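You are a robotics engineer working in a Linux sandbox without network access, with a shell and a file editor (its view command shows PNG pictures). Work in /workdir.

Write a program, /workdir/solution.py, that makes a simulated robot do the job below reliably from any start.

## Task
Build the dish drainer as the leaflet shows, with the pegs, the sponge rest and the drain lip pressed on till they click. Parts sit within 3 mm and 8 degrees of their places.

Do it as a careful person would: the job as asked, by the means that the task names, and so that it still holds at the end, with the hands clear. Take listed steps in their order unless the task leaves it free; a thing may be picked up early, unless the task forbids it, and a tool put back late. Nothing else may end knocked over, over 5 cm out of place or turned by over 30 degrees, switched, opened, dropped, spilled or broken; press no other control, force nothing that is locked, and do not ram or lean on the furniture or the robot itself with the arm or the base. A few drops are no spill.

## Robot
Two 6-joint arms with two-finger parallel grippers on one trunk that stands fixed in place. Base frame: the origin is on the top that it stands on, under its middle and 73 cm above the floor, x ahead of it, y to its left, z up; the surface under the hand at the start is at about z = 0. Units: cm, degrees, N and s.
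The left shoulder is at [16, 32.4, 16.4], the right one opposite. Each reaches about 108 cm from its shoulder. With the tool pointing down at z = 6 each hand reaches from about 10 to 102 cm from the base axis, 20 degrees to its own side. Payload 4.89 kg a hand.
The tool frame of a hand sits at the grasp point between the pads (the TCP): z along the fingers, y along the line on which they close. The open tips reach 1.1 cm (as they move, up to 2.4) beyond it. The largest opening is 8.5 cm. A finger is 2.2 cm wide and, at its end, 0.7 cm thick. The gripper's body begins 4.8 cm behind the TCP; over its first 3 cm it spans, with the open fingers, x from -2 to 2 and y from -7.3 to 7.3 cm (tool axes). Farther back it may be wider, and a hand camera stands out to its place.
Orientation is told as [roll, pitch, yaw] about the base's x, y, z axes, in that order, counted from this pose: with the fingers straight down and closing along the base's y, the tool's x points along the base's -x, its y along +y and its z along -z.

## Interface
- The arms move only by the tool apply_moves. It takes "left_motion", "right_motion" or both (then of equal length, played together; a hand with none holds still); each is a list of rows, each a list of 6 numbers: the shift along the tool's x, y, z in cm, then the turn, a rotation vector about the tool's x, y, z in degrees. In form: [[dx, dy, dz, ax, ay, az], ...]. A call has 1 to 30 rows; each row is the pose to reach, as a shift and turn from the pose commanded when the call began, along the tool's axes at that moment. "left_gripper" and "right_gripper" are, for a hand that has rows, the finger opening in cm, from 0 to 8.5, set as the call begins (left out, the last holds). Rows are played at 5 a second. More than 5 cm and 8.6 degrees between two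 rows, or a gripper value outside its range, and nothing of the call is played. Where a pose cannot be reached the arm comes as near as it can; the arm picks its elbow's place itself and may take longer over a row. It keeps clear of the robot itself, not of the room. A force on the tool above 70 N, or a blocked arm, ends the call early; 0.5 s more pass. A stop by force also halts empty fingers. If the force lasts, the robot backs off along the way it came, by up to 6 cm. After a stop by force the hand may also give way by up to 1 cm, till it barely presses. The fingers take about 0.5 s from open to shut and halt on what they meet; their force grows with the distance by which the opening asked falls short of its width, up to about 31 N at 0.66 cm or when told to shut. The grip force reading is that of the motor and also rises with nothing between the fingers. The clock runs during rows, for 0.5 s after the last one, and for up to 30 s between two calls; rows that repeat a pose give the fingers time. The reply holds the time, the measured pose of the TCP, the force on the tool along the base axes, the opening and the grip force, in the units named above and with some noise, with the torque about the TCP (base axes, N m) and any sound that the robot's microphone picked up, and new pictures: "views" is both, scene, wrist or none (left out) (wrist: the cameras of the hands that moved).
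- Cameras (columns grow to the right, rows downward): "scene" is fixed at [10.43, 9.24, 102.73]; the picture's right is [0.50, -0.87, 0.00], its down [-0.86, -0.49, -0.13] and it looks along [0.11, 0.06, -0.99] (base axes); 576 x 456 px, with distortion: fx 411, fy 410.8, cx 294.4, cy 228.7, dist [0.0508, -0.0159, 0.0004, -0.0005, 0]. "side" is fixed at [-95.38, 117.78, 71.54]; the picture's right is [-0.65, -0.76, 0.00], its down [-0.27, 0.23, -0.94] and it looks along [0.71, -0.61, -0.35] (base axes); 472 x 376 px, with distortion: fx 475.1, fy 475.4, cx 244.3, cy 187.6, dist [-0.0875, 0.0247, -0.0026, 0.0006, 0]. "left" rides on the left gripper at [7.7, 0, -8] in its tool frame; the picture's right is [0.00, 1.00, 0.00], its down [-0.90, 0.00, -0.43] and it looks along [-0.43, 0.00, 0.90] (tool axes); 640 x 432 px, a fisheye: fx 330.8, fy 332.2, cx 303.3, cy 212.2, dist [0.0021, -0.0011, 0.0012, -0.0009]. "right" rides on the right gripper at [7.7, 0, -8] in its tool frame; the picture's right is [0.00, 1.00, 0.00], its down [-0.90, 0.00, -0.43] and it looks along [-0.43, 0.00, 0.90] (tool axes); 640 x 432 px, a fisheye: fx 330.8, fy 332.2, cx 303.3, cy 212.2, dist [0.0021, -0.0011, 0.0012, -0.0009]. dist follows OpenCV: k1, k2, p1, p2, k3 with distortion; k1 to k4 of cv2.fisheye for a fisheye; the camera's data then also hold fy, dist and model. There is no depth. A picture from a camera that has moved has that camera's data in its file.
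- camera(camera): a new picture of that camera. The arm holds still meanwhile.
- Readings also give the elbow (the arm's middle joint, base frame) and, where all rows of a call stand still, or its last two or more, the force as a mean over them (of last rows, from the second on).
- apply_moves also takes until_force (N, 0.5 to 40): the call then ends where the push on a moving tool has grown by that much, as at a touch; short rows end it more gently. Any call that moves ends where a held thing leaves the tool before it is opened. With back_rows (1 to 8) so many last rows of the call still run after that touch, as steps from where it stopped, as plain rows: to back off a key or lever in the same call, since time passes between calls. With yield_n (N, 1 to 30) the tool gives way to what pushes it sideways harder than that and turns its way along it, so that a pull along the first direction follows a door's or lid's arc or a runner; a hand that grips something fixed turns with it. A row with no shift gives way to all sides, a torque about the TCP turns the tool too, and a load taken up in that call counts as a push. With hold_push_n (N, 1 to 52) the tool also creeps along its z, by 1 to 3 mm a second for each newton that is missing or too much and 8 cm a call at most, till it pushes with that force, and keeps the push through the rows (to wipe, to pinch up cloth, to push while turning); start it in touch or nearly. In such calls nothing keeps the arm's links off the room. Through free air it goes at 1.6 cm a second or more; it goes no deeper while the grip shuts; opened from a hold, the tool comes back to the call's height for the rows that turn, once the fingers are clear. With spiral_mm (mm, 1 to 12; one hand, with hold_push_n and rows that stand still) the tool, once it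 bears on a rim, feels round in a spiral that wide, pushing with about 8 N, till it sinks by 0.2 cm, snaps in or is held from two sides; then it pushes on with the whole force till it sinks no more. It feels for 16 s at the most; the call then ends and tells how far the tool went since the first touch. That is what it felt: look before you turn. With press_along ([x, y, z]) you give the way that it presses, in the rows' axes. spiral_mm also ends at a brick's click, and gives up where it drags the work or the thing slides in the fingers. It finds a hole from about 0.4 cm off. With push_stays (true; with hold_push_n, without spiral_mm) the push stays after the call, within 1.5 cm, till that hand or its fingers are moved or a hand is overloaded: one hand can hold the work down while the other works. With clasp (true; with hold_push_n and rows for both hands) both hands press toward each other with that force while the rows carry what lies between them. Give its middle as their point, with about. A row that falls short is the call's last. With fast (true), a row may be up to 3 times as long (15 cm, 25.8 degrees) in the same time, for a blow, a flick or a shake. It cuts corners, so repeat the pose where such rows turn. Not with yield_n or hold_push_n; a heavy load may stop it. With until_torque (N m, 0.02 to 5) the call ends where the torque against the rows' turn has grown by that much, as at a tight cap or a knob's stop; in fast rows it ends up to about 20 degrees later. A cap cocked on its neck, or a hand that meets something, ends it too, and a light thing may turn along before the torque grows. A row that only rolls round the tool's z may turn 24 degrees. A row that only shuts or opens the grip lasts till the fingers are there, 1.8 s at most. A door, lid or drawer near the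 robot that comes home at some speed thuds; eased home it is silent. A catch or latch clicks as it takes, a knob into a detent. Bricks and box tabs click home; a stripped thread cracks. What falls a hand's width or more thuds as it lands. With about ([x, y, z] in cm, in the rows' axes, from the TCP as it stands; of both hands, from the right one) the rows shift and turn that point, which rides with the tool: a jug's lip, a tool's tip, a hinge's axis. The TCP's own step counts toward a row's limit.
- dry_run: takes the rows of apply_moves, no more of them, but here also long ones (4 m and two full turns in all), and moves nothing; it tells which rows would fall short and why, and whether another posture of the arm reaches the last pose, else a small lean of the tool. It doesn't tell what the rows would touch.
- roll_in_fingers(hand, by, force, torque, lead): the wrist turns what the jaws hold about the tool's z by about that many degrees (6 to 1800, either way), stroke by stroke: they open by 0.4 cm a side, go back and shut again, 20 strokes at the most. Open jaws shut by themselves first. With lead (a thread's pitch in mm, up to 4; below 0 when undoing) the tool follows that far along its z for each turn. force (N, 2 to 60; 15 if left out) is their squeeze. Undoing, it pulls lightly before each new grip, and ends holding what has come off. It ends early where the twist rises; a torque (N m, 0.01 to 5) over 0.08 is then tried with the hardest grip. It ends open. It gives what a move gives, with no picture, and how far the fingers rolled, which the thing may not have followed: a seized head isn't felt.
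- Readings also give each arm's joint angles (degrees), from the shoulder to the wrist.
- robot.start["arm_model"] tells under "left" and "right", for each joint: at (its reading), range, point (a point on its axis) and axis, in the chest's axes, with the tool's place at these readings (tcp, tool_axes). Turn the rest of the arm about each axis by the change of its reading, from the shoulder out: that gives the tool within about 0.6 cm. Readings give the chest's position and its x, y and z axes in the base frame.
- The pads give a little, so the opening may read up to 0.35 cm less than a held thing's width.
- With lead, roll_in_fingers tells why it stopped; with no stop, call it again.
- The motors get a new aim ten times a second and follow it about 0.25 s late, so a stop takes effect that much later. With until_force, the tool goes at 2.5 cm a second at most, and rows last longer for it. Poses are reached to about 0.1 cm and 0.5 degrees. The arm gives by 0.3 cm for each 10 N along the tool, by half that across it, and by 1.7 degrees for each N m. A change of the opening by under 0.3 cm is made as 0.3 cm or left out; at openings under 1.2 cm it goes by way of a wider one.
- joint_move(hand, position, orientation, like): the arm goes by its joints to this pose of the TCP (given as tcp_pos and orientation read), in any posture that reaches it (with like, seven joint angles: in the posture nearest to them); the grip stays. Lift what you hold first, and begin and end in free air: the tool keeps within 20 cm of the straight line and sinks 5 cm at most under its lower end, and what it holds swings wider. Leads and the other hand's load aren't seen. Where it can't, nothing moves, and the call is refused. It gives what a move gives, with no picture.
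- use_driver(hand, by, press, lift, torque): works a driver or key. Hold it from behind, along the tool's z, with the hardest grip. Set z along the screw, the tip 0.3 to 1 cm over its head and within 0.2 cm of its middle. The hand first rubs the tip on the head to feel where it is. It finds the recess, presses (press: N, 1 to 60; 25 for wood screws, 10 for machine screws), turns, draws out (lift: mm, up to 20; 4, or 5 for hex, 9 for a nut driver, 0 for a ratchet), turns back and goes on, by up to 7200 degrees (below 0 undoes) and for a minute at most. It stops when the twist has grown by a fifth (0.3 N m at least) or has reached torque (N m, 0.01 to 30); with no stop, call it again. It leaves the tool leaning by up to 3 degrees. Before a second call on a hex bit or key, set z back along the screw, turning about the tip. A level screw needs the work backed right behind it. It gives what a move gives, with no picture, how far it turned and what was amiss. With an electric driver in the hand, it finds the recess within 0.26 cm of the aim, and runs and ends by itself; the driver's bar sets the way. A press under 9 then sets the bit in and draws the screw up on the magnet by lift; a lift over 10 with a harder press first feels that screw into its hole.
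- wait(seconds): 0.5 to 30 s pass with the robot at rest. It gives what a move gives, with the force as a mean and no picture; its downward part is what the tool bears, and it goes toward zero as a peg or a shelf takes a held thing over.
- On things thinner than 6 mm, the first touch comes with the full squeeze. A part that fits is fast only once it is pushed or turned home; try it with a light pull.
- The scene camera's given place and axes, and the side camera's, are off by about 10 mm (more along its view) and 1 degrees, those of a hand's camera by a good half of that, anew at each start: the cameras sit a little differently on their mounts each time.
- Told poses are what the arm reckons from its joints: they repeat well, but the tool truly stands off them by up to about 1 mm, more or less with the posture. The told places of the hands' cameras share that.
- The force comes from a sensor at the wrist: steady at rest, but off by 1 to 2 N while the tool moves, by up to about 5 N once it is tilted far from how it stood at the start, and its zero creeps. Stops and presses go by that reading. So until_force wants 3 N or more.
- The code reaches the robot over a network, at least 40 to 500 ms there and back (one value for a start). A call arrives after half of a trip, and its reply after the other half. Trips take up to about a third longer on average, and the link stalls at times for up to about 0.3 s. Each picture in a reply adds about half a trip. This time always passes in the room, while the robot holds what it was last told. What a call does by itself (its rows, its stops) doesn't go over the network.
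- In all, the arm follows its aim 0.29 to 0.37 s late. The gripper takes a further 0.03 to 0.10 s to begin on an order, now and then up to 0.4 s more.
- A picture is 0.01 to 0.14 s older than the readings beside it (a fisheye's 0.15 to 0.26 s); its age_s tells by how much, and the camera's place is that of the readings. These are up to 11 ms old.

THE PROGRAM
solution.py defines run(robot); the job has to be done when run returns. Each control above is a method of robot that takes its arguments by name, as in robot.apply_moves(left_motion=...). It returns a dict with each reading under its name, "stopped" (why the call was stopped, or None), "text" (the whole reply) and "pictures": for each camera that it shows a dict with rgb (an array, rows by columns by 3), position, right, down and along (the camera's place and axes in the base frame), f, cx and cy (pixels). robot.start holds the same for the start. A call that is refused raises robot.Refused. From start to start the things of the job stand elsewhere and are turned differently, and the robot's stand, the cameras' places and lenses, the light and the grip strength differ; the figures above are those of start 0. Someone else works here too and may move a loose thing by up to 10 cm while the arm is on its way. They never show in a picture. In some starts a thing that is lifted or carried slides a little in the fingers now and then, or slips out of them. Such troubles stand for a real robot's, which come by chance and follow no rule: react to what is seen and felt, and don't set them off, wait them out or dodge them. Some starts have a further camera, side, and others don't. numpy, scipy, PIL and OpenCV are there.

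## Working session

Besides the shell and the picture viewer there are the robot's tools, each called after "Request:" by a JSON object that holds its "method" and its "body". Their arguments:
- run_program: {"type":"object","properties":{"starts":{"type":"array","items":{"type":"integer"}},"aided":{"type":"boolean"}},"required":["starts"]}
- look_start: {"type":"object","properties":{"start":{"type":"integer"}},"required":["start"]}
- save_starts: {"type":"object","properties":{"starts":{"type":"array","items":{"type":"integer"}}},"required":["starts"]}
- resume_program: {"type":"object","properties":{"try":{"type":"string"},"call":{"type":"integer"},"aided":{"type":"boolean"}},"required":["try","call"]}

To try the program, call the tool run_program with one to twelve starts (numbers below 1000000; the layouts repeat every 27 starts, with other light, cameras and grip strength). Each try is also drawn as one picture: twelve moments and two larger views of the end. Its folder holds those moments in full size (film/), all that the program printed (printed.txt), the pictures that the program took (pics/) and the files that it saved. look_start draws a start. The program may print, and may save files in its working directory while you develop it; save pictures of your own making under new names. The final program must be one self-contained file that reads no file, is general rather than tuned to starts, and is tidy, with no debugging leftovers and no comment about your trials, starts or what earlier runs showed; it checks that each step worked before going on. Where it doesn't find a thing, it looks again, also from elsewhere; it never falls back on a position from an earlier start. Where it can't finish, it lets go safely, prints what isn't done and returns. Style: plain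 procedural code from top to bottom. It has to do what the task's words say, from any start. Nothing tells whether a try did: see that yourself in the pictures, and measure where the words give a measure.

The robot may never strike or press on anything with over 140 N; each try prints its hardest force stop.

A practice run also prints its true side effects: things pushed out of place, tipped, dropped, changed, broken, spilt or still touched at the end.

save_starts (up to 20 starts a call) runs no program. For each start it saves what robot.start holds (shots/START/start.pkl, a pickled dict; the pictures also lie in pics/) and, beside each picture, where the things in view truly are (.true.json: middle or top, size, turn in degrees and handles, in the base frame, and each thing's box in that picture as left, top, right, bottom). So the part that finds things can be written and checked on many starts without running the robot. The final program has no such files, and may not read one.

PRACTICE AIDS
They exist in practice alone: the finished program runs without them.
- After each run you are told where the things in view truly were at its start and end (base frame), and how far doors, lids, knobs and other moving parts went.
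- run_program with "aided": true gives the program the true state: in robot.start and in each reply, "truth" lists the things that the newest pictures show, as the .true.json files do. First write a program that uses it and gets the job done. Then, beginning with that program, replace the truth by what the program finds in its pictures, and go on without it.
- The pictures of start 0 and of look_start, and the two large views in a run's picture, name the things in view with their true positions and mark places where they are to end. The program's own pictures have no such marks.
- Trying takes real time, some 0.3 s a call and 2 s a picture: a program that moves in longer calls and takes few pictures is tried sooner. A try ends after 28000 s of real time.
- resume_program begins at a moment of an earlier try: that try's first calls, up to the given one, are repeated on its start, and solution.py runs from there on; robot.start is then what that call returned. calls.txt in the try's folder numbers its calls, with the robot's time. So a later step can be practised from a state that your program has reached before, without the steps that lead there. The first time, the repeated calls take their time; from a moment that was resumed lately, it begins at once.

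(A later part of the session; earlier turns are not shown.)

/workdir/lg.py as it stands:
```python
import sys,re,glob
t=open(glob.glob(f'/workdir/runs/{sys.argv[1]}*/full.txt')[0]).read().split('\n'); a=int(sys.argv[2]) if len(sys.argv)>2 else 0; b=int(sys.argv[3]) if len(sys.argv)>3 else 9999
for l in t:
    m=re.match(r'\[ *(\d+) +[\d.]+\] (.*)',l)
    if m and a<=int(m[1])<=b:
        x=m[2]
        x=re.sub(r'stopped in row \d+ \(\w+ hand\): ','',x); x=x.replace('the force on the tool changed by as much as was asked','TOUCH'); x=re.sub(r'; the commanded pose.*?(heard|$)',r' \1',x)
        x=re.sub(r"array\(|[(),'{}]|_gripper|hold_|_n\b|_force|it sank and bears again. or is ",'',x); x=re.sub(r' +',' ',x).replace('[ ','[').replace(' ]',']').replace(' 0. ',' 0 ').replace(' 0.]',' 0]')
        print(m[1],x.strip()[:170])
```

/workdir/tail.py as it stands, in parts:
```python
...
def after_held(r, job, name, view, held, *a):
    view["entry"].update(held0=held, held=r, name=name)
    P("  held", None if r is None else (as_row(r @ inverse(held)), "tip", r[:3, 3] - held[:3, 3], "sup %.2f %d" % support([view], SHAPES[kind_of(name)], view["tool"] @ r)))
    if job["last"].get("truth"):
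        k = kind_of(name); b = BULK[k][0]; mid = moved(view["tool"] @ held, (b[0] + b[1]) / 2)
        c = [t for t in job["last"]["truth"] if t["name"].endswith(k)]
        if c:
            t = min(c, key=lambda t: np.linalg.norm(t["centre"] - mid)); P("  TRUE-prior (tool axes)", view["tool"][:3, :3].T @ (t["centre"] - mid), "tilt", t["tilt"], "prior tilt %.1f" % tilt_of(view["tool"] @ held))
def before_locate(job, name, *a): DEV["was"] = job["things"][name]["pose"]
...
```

Request:
{"method": "run_program", "body": {"starts": [9,4,14,2], "aided": true}}

```text
start 9: the program ran to its end; ended at 632 s after 252 calls; force stops 0; side effects: none; picture: runs/013_start9/film.png
truly, at the start (base frame, cm): drainer base middle [24.3, -10.7, 1.5], turned -97.0 degrees; plate hoop middle [21.9, 29.4, 4.8], turned -104.0 degrees; plate hoop middle [21.0, 25.9, 4.8], turned -104.0 degrees; plate hoop middle [20.1, 22.4, 4.8], turned -104.0 degrees; plate hoop middle [19.3, 19.0, 4.8], turned -104.0 degrees; cutlery holder middle [41.8, -12.0, 4.3], turned 144.0 degrees; cutlery divider middle [31.3, -40.1, 5.4], turned -89.0 degrees; bottle peg middle [30.6, 27.3, 6.3], turned 76.0 degrees; bottle peg middle [29.7, 23.8, 6.3], turned 76.0 degrees; bottle peg middle [28.9, 20.3, 6.3], turned 76.0 degrees; bottle peg middle [28.0, 16.8, 6.3], turned 76.0 degrees; sponge rest middle [19.3, -34.2, 1.4], turned 93.0 degrees; drain lip middle [44.0, -39.7, 0.8], turned 62.0 degrees; drainer leaflet middle [60.1, -6.6, 13.3], turned -90.0 degrees; slotted block middle [31.3, -40.1, 1.2], turned -89.0 degrees; packing block middle [23.1, 23.6, 1.6], turned -104.0 degrees
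truly, at the end (base frame, cm): drainer base middle [24.3, -10.7, 1.5], turned -97.0 degrees; plate hoop middle [27.1, -0.6, 5.0], turned 83.0 degrees; plate hoop middle [27.5, 2.5, 5.1], turned -97.0 degrees; plate hoop middle [26.7, -3.9, 5.0], turned -97.0 degrees; plate hoop middle [26.3, -7.4, 5.0], turned -97.0 degrees; cutlery holder middle [27.6, -23.4, 6.3], turned 83.0 degrees; cutlery divider middle [27.6, -23.4, 7.4], turned -97.0 degrees; bottle peg middle [28.8, -11.6, 6.5], turned -8.0 degrees; bottle peg middle [20.4, -10.6, 6.5], turned -9.0 degrees; bottle peg middle [28.2, -17.0, 6.5], turned 52.0 degrees; bottle peg middle [19.8, -16.0, 6.5], turned 53.0 degrees; sponge rest middle [18.4, -22.3, 3.4], turned 83.0 degrees; drain lip middle [16.2, -1.0, 2.8], turned -97.0 degrees
[ 54  176.3] TROUBLE rest in pick the rest is not where it was
[ 56  182.5] TROUBLE rest in travel no clear way for the left hand
[ 56  182.5] TROUBLE rest in travel no clear way for the left hand
[ 56  182.5] TROUBLE rest in travel no clear way for the left hand
[ 56  182.5] TROUBLE rest in travel no clear way for the left hand
[ 56  182.5] TROUBLE rest in travel no clear way for the right hand
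[252  632.2] END cpu 61

start 4: the program ran to its end; ended at 622 s after 259 calls; force stops 0; side effects: none; picture: runs/013_start4/film.png
truly, at the start (base frame, cm): drainer base middle [22.5, -0.6, 1.5], turned -120.0 degrees; plate hoop middle [26.8, 35.6, 4.8], turned -97.0 degrees; plate hoop middle [26.3, 32.0, 4.8], turned -97.0 degrees; plate hoop middle [25.9, 28.4, 4.8], turned -97.0 degrees; plate hoop middle [25.4, 24.9, 4.8], turned -97.0 degrees; cutlery holder middle [34.5, -23.7, 4.3], turned -98.0 degrees; cutlery divider middle [31.8, -36.2, 5.4], turned -88.0 degrees; bottle peg middle [35.7, 34.5, 6.3], turned 83.0 degrees; bottle peg middle [35.3, 30.9, 6.3], turned 83.0 degrees; bottle peg middle [34.8, 27.3, 6.3], turned 83.0 degrees; bottle peg middle [34.4, 23.7, 6.3], turned 83.0 degrees; sponge rest middle [18.1, -24.2, 1.4], turned -97.0 degrees; drain lip middle [20.8, -39.1, 0.8], turned -80.0 degrees; drainer leaflet middle [53.9, 8.9, 13.3], turned -97.0 degrees; packing block middle [28.7, 29.9, 1.6], turned -97.0 degrees; slotted block middle [31.8, -36.2, 1.2], turned -88.0 degrees
truly, at the end (base frame, cm): drainer base middle [22.5, -0.6, 1.5], turned -120.0 degrees; plate hoop middle [25.5, 1.8, 5.0], turned 60.0 degrees; plate hoop middle [27.3, 4.7, 5.0], turned -121.0 degrees; plate hoop middle [29.1, 7.6, 5.0], turned -120.0 degrees; plate hoop middle [30.8, 10.6, 5.0], turned -120.0 degrees; cutlery holder middle [20.5, -13.5, 6.3], turned -120.0 degrees; cutlery divider middle [20.6, -13.5, 7.4], turned -120.0 degrees; bottle peg middle [26.3, -3.2, 6.5], turned -1.0 degrees; bottle peg middle [19.0, 1.1, 6.5], turned -2.0 degrees; bottle peg middle [16.2, -3.8, 6.5], turned -32.0 degrees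; bottle peg middle [23.5, -8.0, 6.5], turned 30.0 degrees; sponge rest middle [12.4, -8.8, 3.4], turned -120.0 degrees; drain lip middle [18.9, 11.6, 2.8], turned -120.0 degrees
[ 48  171.0] TROUBLE lip in travel no clear way for the right hand
[259  622.4] END cpu 74

start 14: the program ran to its end; ended at 937 s after 325 calls; force stops 0; side effects: none; picture: runs/013_start14/film.png
truly, at the start (base frame, cm): drainer base middle [18.3, -3.7, 1.5], turned 82.0 degrees; plate hoop middle [15.2, 30.4, 4.8], turned -73.0 degrees; plate hoop middle [16.3, 27.0, 4.8], turned -73.0 degrees; plate hoop middle [17.4, 23.6, 4.8], turned -73.0 degrees; plate hoop middle [18.5, 20.1, 4.8], turned -73.0 degrees; cutlery holder middle [28.9, -26.5, 4.3], turned 141.0 degrees; cutlery divider middle [42.2, -37.6, 5.4], turned -125.0 degrees; bottle peg middle [23.8, 33.1, 6.3], turned 107.0 degrees; bottle peg middle [24.9, 29.7, 6.3], turned 107.0 degrees; bottle peg middle [26.0, 26.3, 6.3], turned 107.0 degrees; bottle peg middle [27.0, 22.8, 6.3], turned 107.0 degrees; sponge rest middle [36.7, -6.5, 1.4], turned 86.0 degrees; drain lip middle [24.4, -38.3, 0.8], turned 179.0 degrees; drainer leaflet middle [56.9, -5.0, 13.3], turned -90.0 degrees; slotted block middle [42.2, -37.6, 1.2], turned -125.0 degrees
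truly, at the end (base frame, cm): drainer base middle [18.2, -3.9, 1.5], turned 82.0 degrees; plate hoop middle [16.5, -7.0, 2.3], turned -9.0 degrees; plate hoop middle [19.1, 28.4, 4.8], turned -73.0 degrees; plate hoop middle [15.3, -14.3, 5.1], turned -98.0 degrees; plate hoop middle [14.8, -17.4, 5.0], turned -98.0 degrees; cutlery holder middle [13.9, 3.9, 5.5], turned 73.0 degrees; cutlery divider middle [11.5, -2.3, 4.0], turned 72.0 degrees; bottle peg middle [23.0, 1.3, 6.5], turned -8.0 degrees; bottle peg middle [22.2, -4.2, 6.5], turned 53.0 degrees; bottle peg middle [9.8, -5.1, 4.1], turned 174.0 degrees; bottle peg middle [13.0, -9.8, 3.1], turned -46.0 degrees; sponge rest middle [24.3, 7.6, 3.4], turned 82.0 degrees; drain lip middle [26.2, -13.8, 2.8], turned 82.0 degrees
[  1    3.3] TROUBLE None in follow the left hand did not get through: stopped in row 14 (left hand): the arm was blocked (upper arm on something outs
[  9   25.2] TROUBLE None in follow the left hand did not get through: stopped in row 6 (left hand): the arm was blocked (upper arm on something outsi
[166  508.2] TROUBLE hoop 2 in pick the grip on the hoop 2 failed
[176  537.4] TROUBLE hoop 2 in pick the grip on the hoop 2 failed
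[186  566.4] TROUBLE hoop 2 in pick the grip on the hoop 2 failed
[249  726.3] TROUBLE peg 2 in pick the peg 2 is not between the fingers
[257  747.2] TROUBLE peg 2 in pick the peg 2 is not between the fingers
[303  884.8] TROUBLE peg 3 in align the base is not where it was
[318  918.2] TROUBLE peg 4 in align the base is not where it was
[325  937.1] END cpu 126

start 2: the program ran to its end; ended at 91 s after 24 calls; force stops 0; side effects: none; picture: runs/013_start2/film.png
truly, at the start (base frame, cm): drainer base middle [30.2, -29.1, 1.5], turned -41.0 degrees; plate hoop middle [20.7, 6.0, 4.8], turned -65.0 degrees; plate hoop middle [22.3, 2.7, 4.8], turned -65.0 degrees; plate hoop middle [23.8, -0.5, 4.8], turned -65.0 degrees; plate hoop middle [25.3, -3.8, 4.8], turned -65.0 degrees; cutlery holder middle [55.1, -56.3, 4.3], turned -45.0 degrees; cutlery divider middle [34.1, -56.6, 5.4], turned -68.0 degrees; bottle peg middle [28.9, 9.8, 6.3], turned 115.0 degrees; bottle peg middle [30.4, 6.5, 6.3], turned 115.0 degrees; bottle peg middle [31.9, 3.3, 6.3], turned 115.0 degrees; bottle peg middle [33.5, 0.0, 6.3], turned 115.0 degrees; sponge rest middle [19.5, -56.3, 1.4], turned 126.0 degrees; drain lip middle [37.8, -67.0, 0.8], turned -107.0 degrees; drainer leaflet middle [59.7, -27.6, 13.3], turned -91.0 degrees; packing block middle [25.3, 2.2, 1.6], turned -65.0 degrees; filter housing middle [34.0, 29.9, 6.2], turned 90.0 degrees
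truly, at the end (base frame, cm): drainer base middle [30.2, -29.1, 1.5], turned -41.0 degrees; plate hoop middle [20.7, 6.0, 4.8], turned -65.0 degrees; plate hoop middle [22.3, 2.7, 4.8], turned -65.0 degrees; plate hoop middle [23.8, -0.5, 4.8], turned -65.0 degrees; plate hoop middle [25.3, -3.8, 4.8], turned -65.0 degrees; cutlery holder middle [55.1, -56.3, 4.3], turned -45.0 degrees; cutlery divider middle [34.1, -56.6, 5.4], turned -68.0 degrees; bottle peg middle [28.9, 9.8, 6.3], turned 115.0 degrees; bottle peg middle [30.4, 6.5, 6.3], turned 115.0 degrees; bottle peg middle [31.9, 3.3, 6.3], turned 115.0 degrees; bottle peg middle [33.5, 0.0, 6.3], turned 115.0 degrees; sponge rest middle [19.5, -56.3, 1.4], turned 126.0 degrees; drain lip middle [37.8, -67.0, 0.8], turned -107.0 degrees; drainer leaflet middle [59.7, -27.6, 13.3], turned -91.0 degrees; slotted block middle [34.1, -56.6, 1.2], turned -68.0 degrees; packing block middle [25.3, 2.2, 1.6], turned -65.0 degrees
Traceback (most recent call last):
  File "solution.py", line 1225, in run
    try: _run(Counting(robot))
         ~~~~^^^^^^^^^^^^^^^^^
  File "solution.py", line 1144, in run
    take_stock(job)
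    ~~~~~~~~~~^^^^^
  File "solution.py", line 1124, in take_stock
    calibrate_camera(job, hand)
    ~~~~~~~~~~~~~~~~^^^^^^^^^^^
  File "solution.py", line 1179, in g
    try: r = f(*a, **k)
             ~^^^^^^^^^
  File "solution.py", line 793, in calibrate_camera
    raise Trouble("the base is not where it was")
<run_path>.Trouble: the base is not where it was

[  1    5.1] TROUBLE None in travel no clear way for the right hand
[  1    5.1] TROUBLE None in travel no clear way for the right hand
[  1    5.1] TROUBLE None in travel no clear way for the right hand
[  1    5.1] TROUBLE None in travel no clear way for the right hand
[  1    5.1] TROUBLE None in travel no clear way for the right hand
[  1    5.1] TROUBLE None in travel no clear way for the right hand
[  1    5.1] TROUBLE None in travel no clear way for the right hand
[ 20   71.1] TROUBLE None in travel no clear way for the left hand
[ 20   71.1] TROUBLE None in travel no clear way for the left hand
[ 20   71.1] TROUBLE None in travel no clear way for the left hand
[ 20   71.1] TROUBLE None in travel no clear way for the left hand
[ 20   71.1] TROUBLE None in travel no clear way for the left hand
[ 20   71.1] TROUBLE None in travel no clear way for the left hand
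[ 24   90.2] TROUBLE None in calibrate_camera the base is not where it was
[ 24   90.2] END cpu 17
```

```bash
cd /workdir; for s in 9 4 14; do python lg.py 013_start$s | grep -E "TRUE|held|pick " | sed 's/TRUE-prior tool axes/T/; s/ prior tilt/\//; s/held \[[^]]*\] tip/m/; s/ sup / s/' | awk '/pick/{printf "\n%s%s %s:", $3,$4,$5; next}{$1=""; printf "%s", $0}' | cut -c1-200; done; echo; python lg.py 013_start14 0 12; sed -n 1,3p runs/013_start14/calls.txt
```

```text
lipright lean: m [-0.01 0.06 0.02] s0.76 145 T [-0.08 0.02 -0.03] tilt 1/ 0.1 r push: 28 spiral_mm: 3 p [17.72 -1.22 4.42] F [-1.8 -1.42 9.59] gap 5.4 | held from two sides heard snap
restleft lean:
restin pick:
restleft lean:
restleft lean: m [-0.18 0.1 -0.01] s0.49 122 T [0.03 -0.01 -0.05] tilt 0/ 0.1
holderright lean: m [0.14 0.01 -0.03] s0.47 170 T [-0.09 0 0.11] tilt 0/ 0.1
dividerright lean: m [-0. 0.01 -0.] s0.49 90 T [-0.17 -0.09 -0.05] tilt 1/ 0.1 r push: 10 spiral_mm: 3 p [27.48 -23.24 13.21] F [0.52 0.52 4.09] gap 0.4 | held from two sides
hoop1 left: m [0. 0.02 -0.] s0.65 63 T [0.09 -0.04 -0.] tilt 0/ 0.4
hoop2 left: m [-0. 0.08 -0.] s0.62 47 T [0.08 0.01 -0.01] tilt 0/ 0.2
hoop3 left: m [-0. 0.05 0] s0.60 62 T [-0.03 0.01 -0.02] tilt 0/ 0.1
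hoop4 left: m [-0. 0.01 -0.] s0.58 62 T [0.1 -0.09 0] tilt 1/ 0.2
peg1 left: m [0. 0.07 -0.05] s0.75 60 T [0.11 -0.05 -0.02] tilt 0/ 0.4 l push: 28 spiral_mm: 3 p [28.67 -11.5 10.15] F [0.75 0.83 15.79] gap 1.48 | held from two sides heard snap
peg2 left: m [0.02 0.01 -0.06] s0.81 60 T [0.11 -0.1 -0.03] tilt 0/ 0.3 l push: 28 spiral_mm: 3 p [20.59 -10.64 10.13] F [0.52 0.9 14.04] gap 1.48 | held from two sides heard snap
peg3 right: m [-0.05 0.05 0.11] s0.75 63 T [-0.09 -0.04 0.14] tilt 0/ 0.1 r push: 28 spiral_mm: 3 p [28.19 -17.09 9.41] F [0.22 0.69 15.09] gap 1.52 | held from two sides heard snap
peg4 right: m [-0.08 0.01 0.07] s0.70 63 T [-0.14 -0.06 0.1] tilt 0/ 0.2 r push: 28 spiral_mm: 3 p [19.68 -16.0 9.28] F [-0.06 0.7 14.87] gap 1.24 | held from two sides heard snap

lipright lean:
lipright lean:
lipright lean: m [0.1 0.03 0.18] s0.84 145 T [-0.01 0.02 0.24] tilt 3/ 0.1 r push: 28 spiral_mm: 3 p [20.29 10.77 4.55] F [-1.81 -0.64 8.4] gap 5.4 | held from two sides heard snap
restright lean: m [0.23 -0. 0.17] s0.50 129 T [-0.19 0.04 0.61] tilt 0/ 0.2 r push: 28 spiral_mm: 3 p [12.52 -8.68 5.41] F [-0.59 0.07 8.41] gap 7.4 | held from two sides heard snap
holderright lean: m [-0.05 0.02 0.02] s0.62 170 T [0.01 0.03 -0.02] tilt 0/ 0.4 r push: 10 spiral_mm: 3 p [20.43 -13.56 10.27] F [-1.1 -0.66 5.91] gap 5.59 | held from two sides
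dividerright lean: m [0. -0.16 -0.] s0.76 117 T [-0.04 -0.08 -0.03] tilt 1/ 0.2
hoop1 left: m [0. -0.08 -0.] s0.46 49 T [0.08 -0.02 -0.02] tilt 1/ 0.2
hoop2 left: m [0. 0.03 -0.] s0.57 46 T [-0.01 -0.04 -0.62] tilt 0/ 0.4
hoop3 left: m [-0. -0.04 -0.] s0.52 50 T [-0.02 -0.05 0] tilt 1/ 0.3
hoop4 left: m [-0. 0.01 0] s0.62 48 T [-0.05 -0.02 0.06] tilt 0/ 0.3
peg1 left: m [0. -0.04 -0.04] s0.74 60 T [0.07 -0.08 0.02] tilt 0/ 0.3 l push: 28 spiral_mm: 3 p [26.37 -3.23 10.16] F [-0.39 -0.05 16.17] gap 1.52 | held from two sides heard snap
peg2 left: m [0.26 -0.02 -0.14] s0.76 60 T [0.21 0 -0.07] tilt 2/ 0.2 l push: 28 spiral_mm: 3 p [18.95 1.07 10.2] F [-0.75 -0.34 16.12] gap 1.48 | held from two sides heard snap
peg3 left: m [0.02 -0.09 -0.05] s0.77 61 T [0.01 -0.08 -0.04] tilt 1/ 0.1 l push: 28 spiral_mm: 3 p [16.19 -3.9 10.18] F [-0.7 0.2 15.45] gap 1.48 | held from two sides heard snap
peg4 left: m [-0. 0.06 -0.07] s0.73 66 T [-0. 0 -0.04] tilt 1/ 0.4 l push: 28 spiral_mm: 3 p [23.49 -8.19 10.15] F [-0.72 0.39 16.41] gap 1.52 | held from two sides heard snap

lipleft lean: m [-0.02 0.06 0.03] s0.81 145 T [-0.06 -0.03 -0.02] tilt 1/ 0.4 l push: 28 spiral_mm: 3 p [24.92 -13.42 4.66] F [0.8 0.57 8.17] gap 5.41 | held from two sides heard snap
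restleft lean: m [-0.19 0.05 -0.] s0.51 117 T [-0.04 -0.03 0.03] tilt 0/ 0.2 l push: 28 spiral_mm: 3 p [24.3 7.59 5.1] F [0.36 -0.2 6.49] gap 5.59 | held from two sides heard snap
holderright lean: m [-0.05 -0.05 0] s0.68 171 T [0.03 -0.07 -0.02] tilt 0/ 0.2 m [0.23 -0.02 -0.02] s0.71 171 T [0.19 -0.03 -0.07] tilt 2/ 0.2
dividerright lean: m [0. -0.16 -0.] s0.87 106 T [0.05 -0.07 0.03] tilt 1/ 0.2 r push: 10 spiral_mm: 3 p [14.99 8.89 13.22] F [0.49 -0.4 4.25] gap 0.39 | held from two sides
hoop1 right: m [0. 0.04 0] s0.47 60 T [-0.23 0.26 -0.32] tilt 6/ 0.2 m [0. -0.03 0] s0.40 55 T [0.01 0.67 -0.23] tilt 11/ 0.0 r push: 10 spiral_mm: 3 p [17.38 -7.27 11.01] F [-0.98 -2.41 7.91] gap 0.6
hoop2 left:
hoop2 in:
hoop2 left:
hoop2 in:
hoop2 left:
hoop2 in:
hoop3 left: m [0. -0.05 -0.] s0.56 44 T [-0.04 0.04 -0.02] tilt 0/ 0.1 l push: 10 spiral_mm: 3 p [15.73 -14.23 10.65] F [-0.26 -0.28 5.59] gap 0.6 | held from two sides
hoop4 right: m [-0. -0.04 -0.] s0.53 50 T [0.06 -0. -0.01] tilt 0/ 0.3
peg1 left: m [-0.05 -0.03 -0.07] s0.77 61 T [-0.05 -0.05 -0.03] tilt 1/ 0.2 l push: 28 spiral_mm: 3 p [23.05 1.14 9.48] F [0.06 0.63 14.92] gap 1.51 | held from two sides heard snap
peg2 left:
peg2 in:
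peg2 left:
peg2 in:
peg2 left: m [0.03 0.05 -0.03] s0.74 64 T [0.07 -0.01 -0.] tilt 0/ 0.0 l push: 28 spiral_mm: 3 p [22.14 -4.13 9.29] F [-0.03 0.22 15.21] gap 1.27 | held from two sides heard snap
peg3 left: m [0.23 -0.04 -0.1] s0.44 56 T [-0.02 0.02 -3.74] tilt 4/ 0.5 m [0.15 0.06 -0.05] s0.40 54 T [-0.18 0.06 -4.54] tilt 2/ 1.4 m [0.09 0.01 -0.] s0.38 54 T [-0.36 -0.01 -4.52] tilt 2/ 0.3 m [0
peg4 left: m [-0.17 -0.19 -0.2] s0.56 64 T [-0.14 -0.16 -0.16] tilt 2/ 0.3

0 find base 0.00 None
0 find leaflet 0.00 None
1 l p [32.74 32.34 53.81] F [0.5 0.4 -0.7] gap 8.53 | the arm was blocked upper arm on something outside
1 TROUBLE None in follow the left hand did not get through: the arm was blocked upper arm on something outside
8 find base 0.86 [17.79 -3.57 0 81.43 0]
8 find leaflet 0.86 [56.51 -5.4 0 -90.49 0]
9 l p [27.47 32.12 56.01] F [0.3 0.2 -0.4] gap 8.53 | the arm was blocked upper arm on something outside
9 TROUBLE None in follow the left hand did not get through: the arm was blocked upper arm on something outside
1 3.3 s apply_moves
2 5.7 s apply_moves
3 9.7 s apply_moves
```

View /workdir/runs/013_start14/film.png

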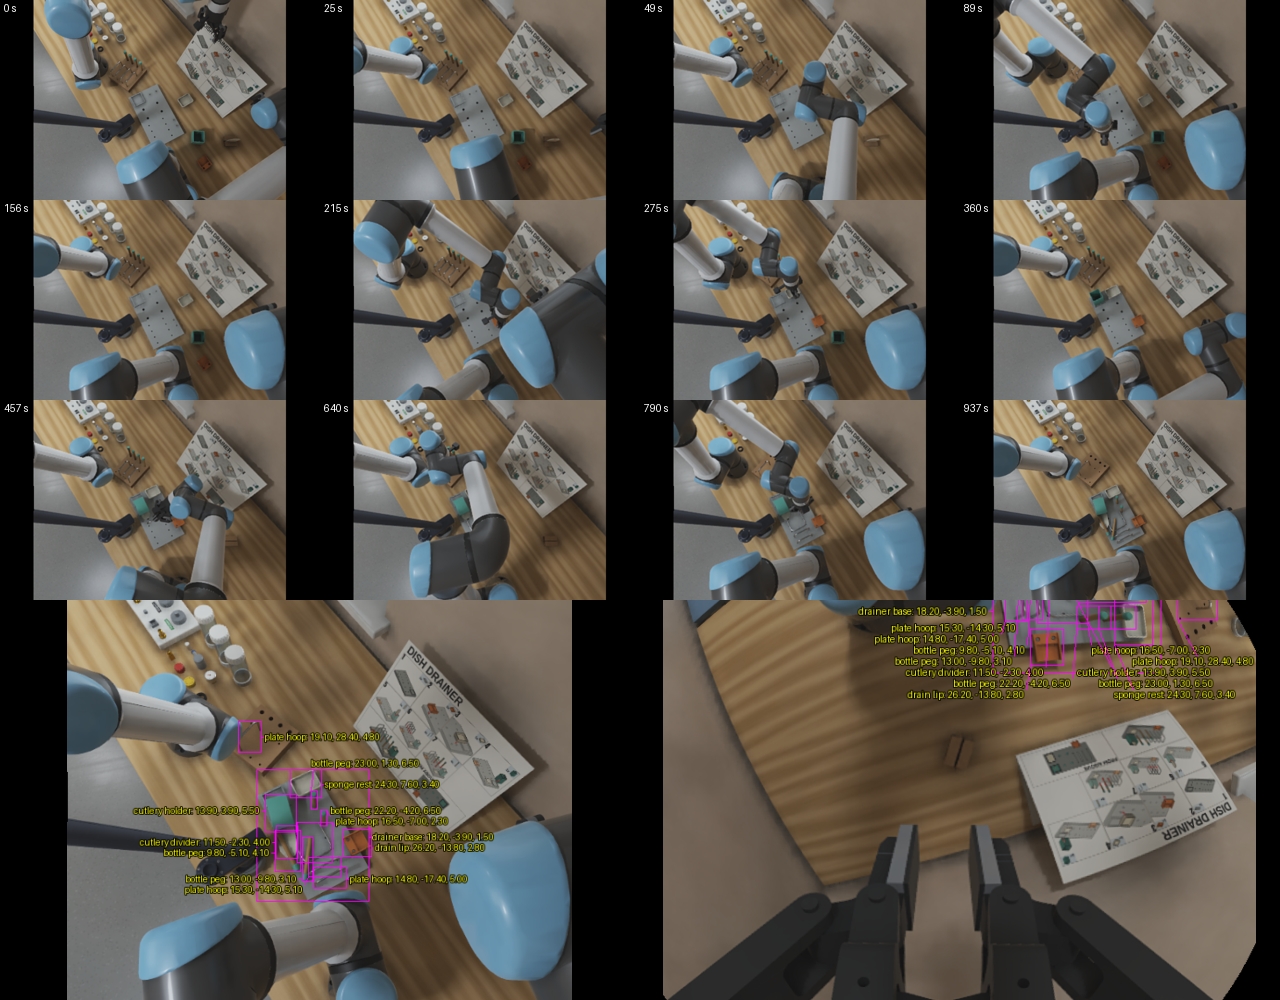

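```bash
cd /workdir && ls && wc -l src/*.py tail.py
```

```text
an.py
ba.py
ba2.py
cal8.pkl
cal8b.pkl
dev.py
e1.py
e2.py
explib.py
geo.py
lay.py
lg.py
meas.py
meas2.py
meas3.py
mk.py
mk.sh
mont.py
mount8.pkl
pics
runs
shots
show.py
solution.py
src
start0
t1.py
t10.py
t2.py
t3.py
t4.py
t5.py
t6.py
t7.py
t8.py
t9.py
tab.py
tail.py
v
vis0.py
xlib.py
  178 src/a_geom.py
   95 src/b_shapes.py
  141 src/c_fit.py
  152 src/d_arm.py
  134 src/e_robot.py
  128 src/f_find.py
   95 src/g_job.py
  224 src/h_steps.py
   83 tail.py
 1230 total
```

```bash
cd /workdir && cat src/a_geom.py src/b_shapes.py
```

```text
import cv2
import numpy as np
from scipy.optimize import least_squares
from scipy.spatial.transform import Rotation

X, Y, Z = np.eye(3)
HANDS = ("left", "right")


# ---------------------------------------------------------------- frames

def frame(position=(0, 0, 0), turn=(0, 0, 0)):
    """4x4 frame from a position and a rotation vector in degrees."""
    result = np.eye(4)
    result[:3, :3] = Rotation.from_rotvec(turn, degrees=True).as_matrix()
    result[:3, 3] = position
    return result


def level(x, y, z, yaw=0.0):
    return frame((x, y, z), Z * yaw)


def inverse(pose):
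    return np.linalg.inv(pose)


def moved(pose, points):
    return np.asarray(points, float) @ pose[:3, :3].T + pose[:3, 3]


def as_row(pose):
    return np.r_[pose[:3, 3], Rotation.from_matrix(pose[:3, :3]).as_rotvec(degrees=True)]


def yaw_of(pose):
    return np.degrees(np.arctan2(pose[1, 0], pose[0, 0]))


def tilt_of(pose):
    return np.degrees(np.arccos(np.clip(pose[2, 2], -1, 1)))


def unit(vectors):
    return vectors / (np.linalg.norm(vectors, axis=-1, keepdims=True) + 1e-12)


def wrapped(angle):
    return (angle + 180) % 360 - 180


DOWN = frame(turn=Y * 180)


# ---------------------------------------------------------------- shapes
# An edge is a set of rows: point, tangent, outward normal (zero: seen from all sides), wire radius.

def line(start, end, facing=(0, 0, 0), radius=0.0, step=0.35):
    start, end = np.array(start, float), np.array(end, float)
    count = max(1, round(np.linalg.norm(end - start) / step))
    points = start + np.outer((np.arange(count) + 0.5) / count, end - start)
    return np.c_[points, np.tile(np.r_[unit(end - start), facing, radius], (count, 1))]


def rod(start, end, radius, step=0.35):
    return np.r_[line(start, end, radius=radius, step=step), line(start, end, radius=-radius, step=step)]


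def ring(x, y, z, radius, outward=0, count=12):
    angles = (np.arange(count) + 0.5) * 2 * np.pi / count
    out = np.c_[np.cos(angles), np.sin(angles), np.zeros(count)]
    return np.c_[(x, y, z) + radius * out, np.cross(Z, out), outward * out, np.zeros(count)]


def rim(x, y, z, half_x, half_y, corner=0.15, step=0.35):
    sides = []
    for sign in (1, -1):
        sides.append(line((x - half_x + corner, y + sign * half_y, z), (x + half_x - corner, y + sign * half_y, z), step=step))
        sides.append(line((x + sign * half_x, y - half_y + corner, z), (x + sign * half_x, y + half_y - corner, z), step=step))
    return np.concatenate(sides)


def posts(half_x, half_y, low, high):
    return np.concatenate([line((x, y, low), (x, y, high)) for x in (half_x, -half_x) for y in (half_y, -half_y)])


def box(x, y, half_x, half_y, low, high):
    return np.array([(x - half_x, y - half_y, low), (x + half_x, y + half_y, high)], float)


def shape(edges, solids=()):
    return {"edges": np.concatenate(edges), "solids": list(solids)}


# ---------------------------------------------------------------- cameras

def make_view(picture, tool, mount):
    """A hand camera's picture, with the frames of the tool and the camera."""
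    return {"image": cv2.GaussianBlur(picture["rgb"].astype(np.float32), (0, 0), 0.7),
            "tool": tool, "camera": tool @ mount, "hidden": [], "cache": {},
            "focal": np.array([picture["f"], picture["fy"]]),
            "centre": np.array([picture["cx"], picture["cy"]]), "dist": picture["dist"]}


def project(view, points):
    local = (points - view["camera"][:3, 3]) @ view["camera"][:3, :3]
    off_axis = np.hypot(local[..., 0], local[..., 1]) + 1e-9
    angle = np.arctan2(off_axis, local[..., 2])
    bent = angle * np.polyval(np.r_[view["dist"][3::-1], 1], np.minimum(angle, 1.3) ** 2)
    return local[..., :2] * (bent / off_axis)[..., None] * view["focal"] + view["centre"]


def sample(image, pixels):
    pixels = pixels.astype(np.float32)
    return cv2.remap(image, pixels[..., 0], pixels[..., 1], cv2.INTER_LINEAR)


def in_picture(view, pixels, margin=4):
    height, width = view["image"].shape[:2]
    inside = (pixels > margin).all(-1) & (pixels < (width - margin, height - margin)).all(-1)
    return inside & (np.linalg.norm(pixels - view["centre"], axis=-1) < 345)


def blocked(points, eye, solids):
    """Which points are hidden from the eye by the boxes."""
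    result = np.zeros(points.shape[:-1], bool)
    ray = eye - points + 1e-9
    for low, high in solids:
        a, b = (low + 0.04 - points) / ray, (high - 0.04 - points) / ray
        enter, leave = np.minimum(a, b).max(-1), np.maximum(a, b).min(-1)
        result |= (enter < leave) & (leave > 0) & (enter < 1)
    return result


def unhidden(view, points):
    seen = in_picture(view, project(view, points))
    for pose, solids in view["hidden"]:
        back = inverse(pose)
        seen &= ~blocked(moved(back, points), moved(back, view["camera"][:3, 3]), solids)
    return seen


def outline(view, model, pose):
    """The model's edge points that the view shows, with their pixels and the normals there."""
    edges = model["edges"]
    eye = moved(inverse(pose), view["camera"][:3, 3])
    sight = unit(eye - edges[:, :3])
    across = np.cross(edges[:, 3:6], sight)
    points = edges[:, :3] + edges[:, 9:] * unit(across)
    seen = ((edges[:, 6:9] * sight).sum(1) >= 0) & (np.linalg.norm(across, axis=1) > 0.2)
    seen &= ~blocked(points, eye, model["solids"]) & unhidden(view, moved(pose, points))
    pixels = project(view, moved(pose, points[seen]))
    along = unit(project(view, moved(pose, points[seen] + 0.02 * edges[seen, 3:6])) - pixels)
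    return points[seen], pixels, along[:, ::-1] * (1, -1), np.flatnonzero(seen)


def match_edges(view, model, pose, reach):
    """For each visible model point the nearest clear edge in the picture, within reach pixels."""
    points, pixels, normals, index = outline(view, model, pose)
    if not len(points):
        return points, normals, np.zeros(0), np.zeros(0), index
    steps = np.arange(-reach - 1, reach + 1.01, 0.5)
    grid = pixels[:, None] + normals[:, None] * steps[:, None]
    along = normals[:, None, ::-1] * (1, -1)
    profile = sum(sample(view["image"], grid + side * along) for side in (-1.5, 0, 1.5)) / 3
    slope = np.linalg.norm(profile[:, 2:] - profile[:, :-2], axis=-1) / (profile.mean((1, 2))[:, None] + 25)
    peaks = (slope[:, 1:-1] >= slope[:, :-2]) & (slope[:, 1:-1] >= slope[:, 2:])
    merit = peaks * np.sqrt(slope[:, 1:-1]) * np.exp(-0.6 * (steps[2:-2] / reach) ** 2)
    best, each = merit.argmax(1) + 1, np.arange(len(points))
    before, top, after = (slope[each, best + k] for k in (-1, 0, 1))
    offset = steps[best + 1] + 0.25 * np.clip((before - after) / (before - 2 * top + after - 1e-9), -1, 1)
    weight = np.clip((top - 0.02) / 0.08, 0, 1) * (merit.max(1) > 0)
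    return points, normals, (pixels * normals).sum(1) + offset, weight, index


def misfit(view, matches, pose):
    points, normals, targets = matches[:3]
    return (project(view, moved(pose, points)) * normals).sum(1) - targets


# ---------------------------------------------------------------- the kit
# Each part's frame has its origin under its middle, z up.

HOOP_HOLES = [(u, v) for u in (-13.8, -10.4, -7.0, -3.6) for v in (5.7, -2.7)]
PEG_HOLES = [(u, v) for u in (0.3, 5.8) for v in (4.5, -4.0)]
PACK_ROW = (-5.4, -1.8, 1.8, 5.4)


def base_shape():
    holes = [ring(u, v, 2, 0.31, count=8) for u, v in HOOP_HOLES] + [ring(u, v, 2, 0.61) for u, v in PEG_HOLES]
    return shape(holes + [rim(0, 0, 2, 16, 9, step=1.0), rim(12.2, 4.8, 2.87, 2.88, 2.88, step=1.0)])


def lip_shape():
    edges = [line((-2.3, y, z), (2.3, y, z)) for y, z in ((2.83, 0.85), (0.64, 0.85), (-2.83, 0.3), (2.83, 0), (-2.83, 0))]
    for side in (1, -1):
        edges += [line((side * x, -2.7, z), (side * x, 2.7, z)) for x, z in ((2.7, 1.58), (2.4, 1.58), (2.7, 0))]
        edges.append(ring(side * 1.7, 1.73, 0.85, 0.45, count=16))
    walls = [box(side * 2.55, 0, 0.15, 2.83, 0, 1.58) for side in (1, -1)]
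    return shape(edges + [posts(2.7, 2.83, 0.1, 1.5)], walls + [box(0, 1.73, 2.7, 1.1, 0, 0.85), box(0, 0, 2.7, 2.83, 0, 0.3)])


def rest_shape():
    return shape([rim(0, 0, 2.68, 2.78, 3.68, 0.75), rim(0, 0, 2.68, 2.55, 3.45, 0.6), rim(0, 0, 1.0, 2.78, 3.68, 0.75)],
                 [box(0, 0, 2.78, 3.68, 1.0, 2.68)])


def holder_shape():
    return shape([rim(0, 0, 8.48, 2.77, 2.77), rim(0, 0, 8.48, 2.53, 2.53), rim(0, 0, 0, 2.77, 2.77), posts(2.77, 2.77, 0.2, 8.3)],
                 [box(0, 0, 2.77, 2.77, 0, 8.48)])


def divider_shape():
    corners = [(-2.42, 0), (-2.42, 8.05), (-1.2, 10), (1.2, 10), (2.42, 8.05), (2.42, 0), (-2.42, 0)]
    edges = [line((x, *a), (x, *b)) for x in (0.18, -0.18) for a, b in zip(corners, corners[1:])]
    return shape(edges, [box(0, 0, 0.18, 2.42, 0, 8.05), box(0, 0, 0.18, 1.8, 8, 9), box(0, 0, 0.18, 1.2, 8, 10)])


def hoop_shape():
    bend = [(0, 2.4 + 1.8 * np.cos(a), 6.8 + 1.8 * np.sin(a)) for a in np.linspace(0, np.pi / 2, 5)]
    half = np.array([(0, 4.2, 0)] + bend)
    wire = np.r_[half, half[::-1] * (1, -1, 1)]
    tips = [ring(0, y, 0, 0.28, 1, count=8) for y in (4.2, -4.2)]
    return shape([rod(a, b, 0.28, 0.5) for a, b in zip(wire, wire[1:])] + tips,
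                 [box(0, 0, 0.22, 3, 8.38, 8.82)] + [box(0, y, 0.22, 0.22, 0, 7.4) for y in (4.2, -4.2)])


def peg_shape():
    return shape([rod((0, 0, 0.2), (0, 0, 10), 0.59, 0.5), rod((0, 0, 10.3), (0, 0, 11.4), 0.77, 0.2),
                  ring(0, 0, 10.2, 0.77, 1, 16), ring(0, 0, 11.52, 0.77, -1, 16), ring(0, 0, 0, 0.59, 1)],
                 [box(0, 0, 0.62, 0.62, 10.2, 11.5)])


def joined(members):
    """One shape from (shape, offset) pairs."""
    return shape([model["edges"] + np.r_[offset, np.zeros(7)] for model, offset in members],
                 [solid + offset for model, offset in members for solid in model["solids"]])


def block_shape(y, half_x, half_y, height):
    return shape([rim(0, y, z, half_x, half_y, step=0.6) for z in (0, height)], [box(0, y, half_x, half_y, 0, height)])


def leaflet_shape():
    corners = [(-21, -9.65, 0), (21, -9.65, 0), (21, 5.5, 26.4), (-21, 5.5, 26.4), (-21, -9.65, 0)]
    return shape([line(a, b, step=1.0) for a, b in zip(corners, corners[1:])])


SHAPES = {"base": base_shape(), "lip": lip_shape(), "rest": rest_shape(), "holder": holder_shape(),
          "divider": divider_shape(), "hoop": hoop_shape(), "peg": peg_shape(), "leaflet": leaflet_shape(),
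          "pack": block_shape(-6.4, 7.5, 8.35, 3.18), "stand": block_shape(0, 2.5, 3.2, 2.4)}

# Boxes that a hand has to keep out of.
BULK = {"base": [box(0, 0, 16, 9, 0, 2), box(12.2, 4.8, 3.2, 3.2, 2, 2.9)], "lip": [box(0, 0, 2.7, 2.85, 0, 1.6)],
        "rest": [box(0, 0, 2.8, 3.7, 0, 2.7)], "holder": [box(0, 0, 2.8, 2.8, 0, 8.5)],
        "divider": [box(0, 0, 0.2, 2.45, 0, 10)], "hoop": [box(0, 0, 0.3, 4.5, 0, 8.9)], "peg": [box(0, 0, 0.75, 0.75, 0, 11.8)],
        "pack": SHAPES["pack"]["solids"], "stand": SHAPES["stand"]["solids"],
        "leaflet": [box(0, 0.76 * k + 0.15, 21, 9.5 - 0.76 * k, 0, 2.65 * k + 2.65) for k in range(10)]}


def fingertip(gap):
    """How far the finger tips reach beyond the TCP at this opening."""
    return np.sqrt(5.75 ** 2 - (gap / 2 - 0.55) ** 2) - 3.3


def gripper_solids(gap):
    tip, half = fingertip(gap), gap / 2
    solids = [box(0, 0, 3.8, 4.3, -17, -6.8)]
    for side in (1, -1):
        solids += [box(0, side * (half + 0.4), 1.15, 0.45, tip - 3.8, tip + 0.05),
                   box(0, side * (half + 0.8), 1.2, 0.8, tip - 3.8, tip - 1.7),
                   box(0, side * (half + 1.6), 2.0, 1.65, -9.4, tip - 3.7)]
    return solids
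```

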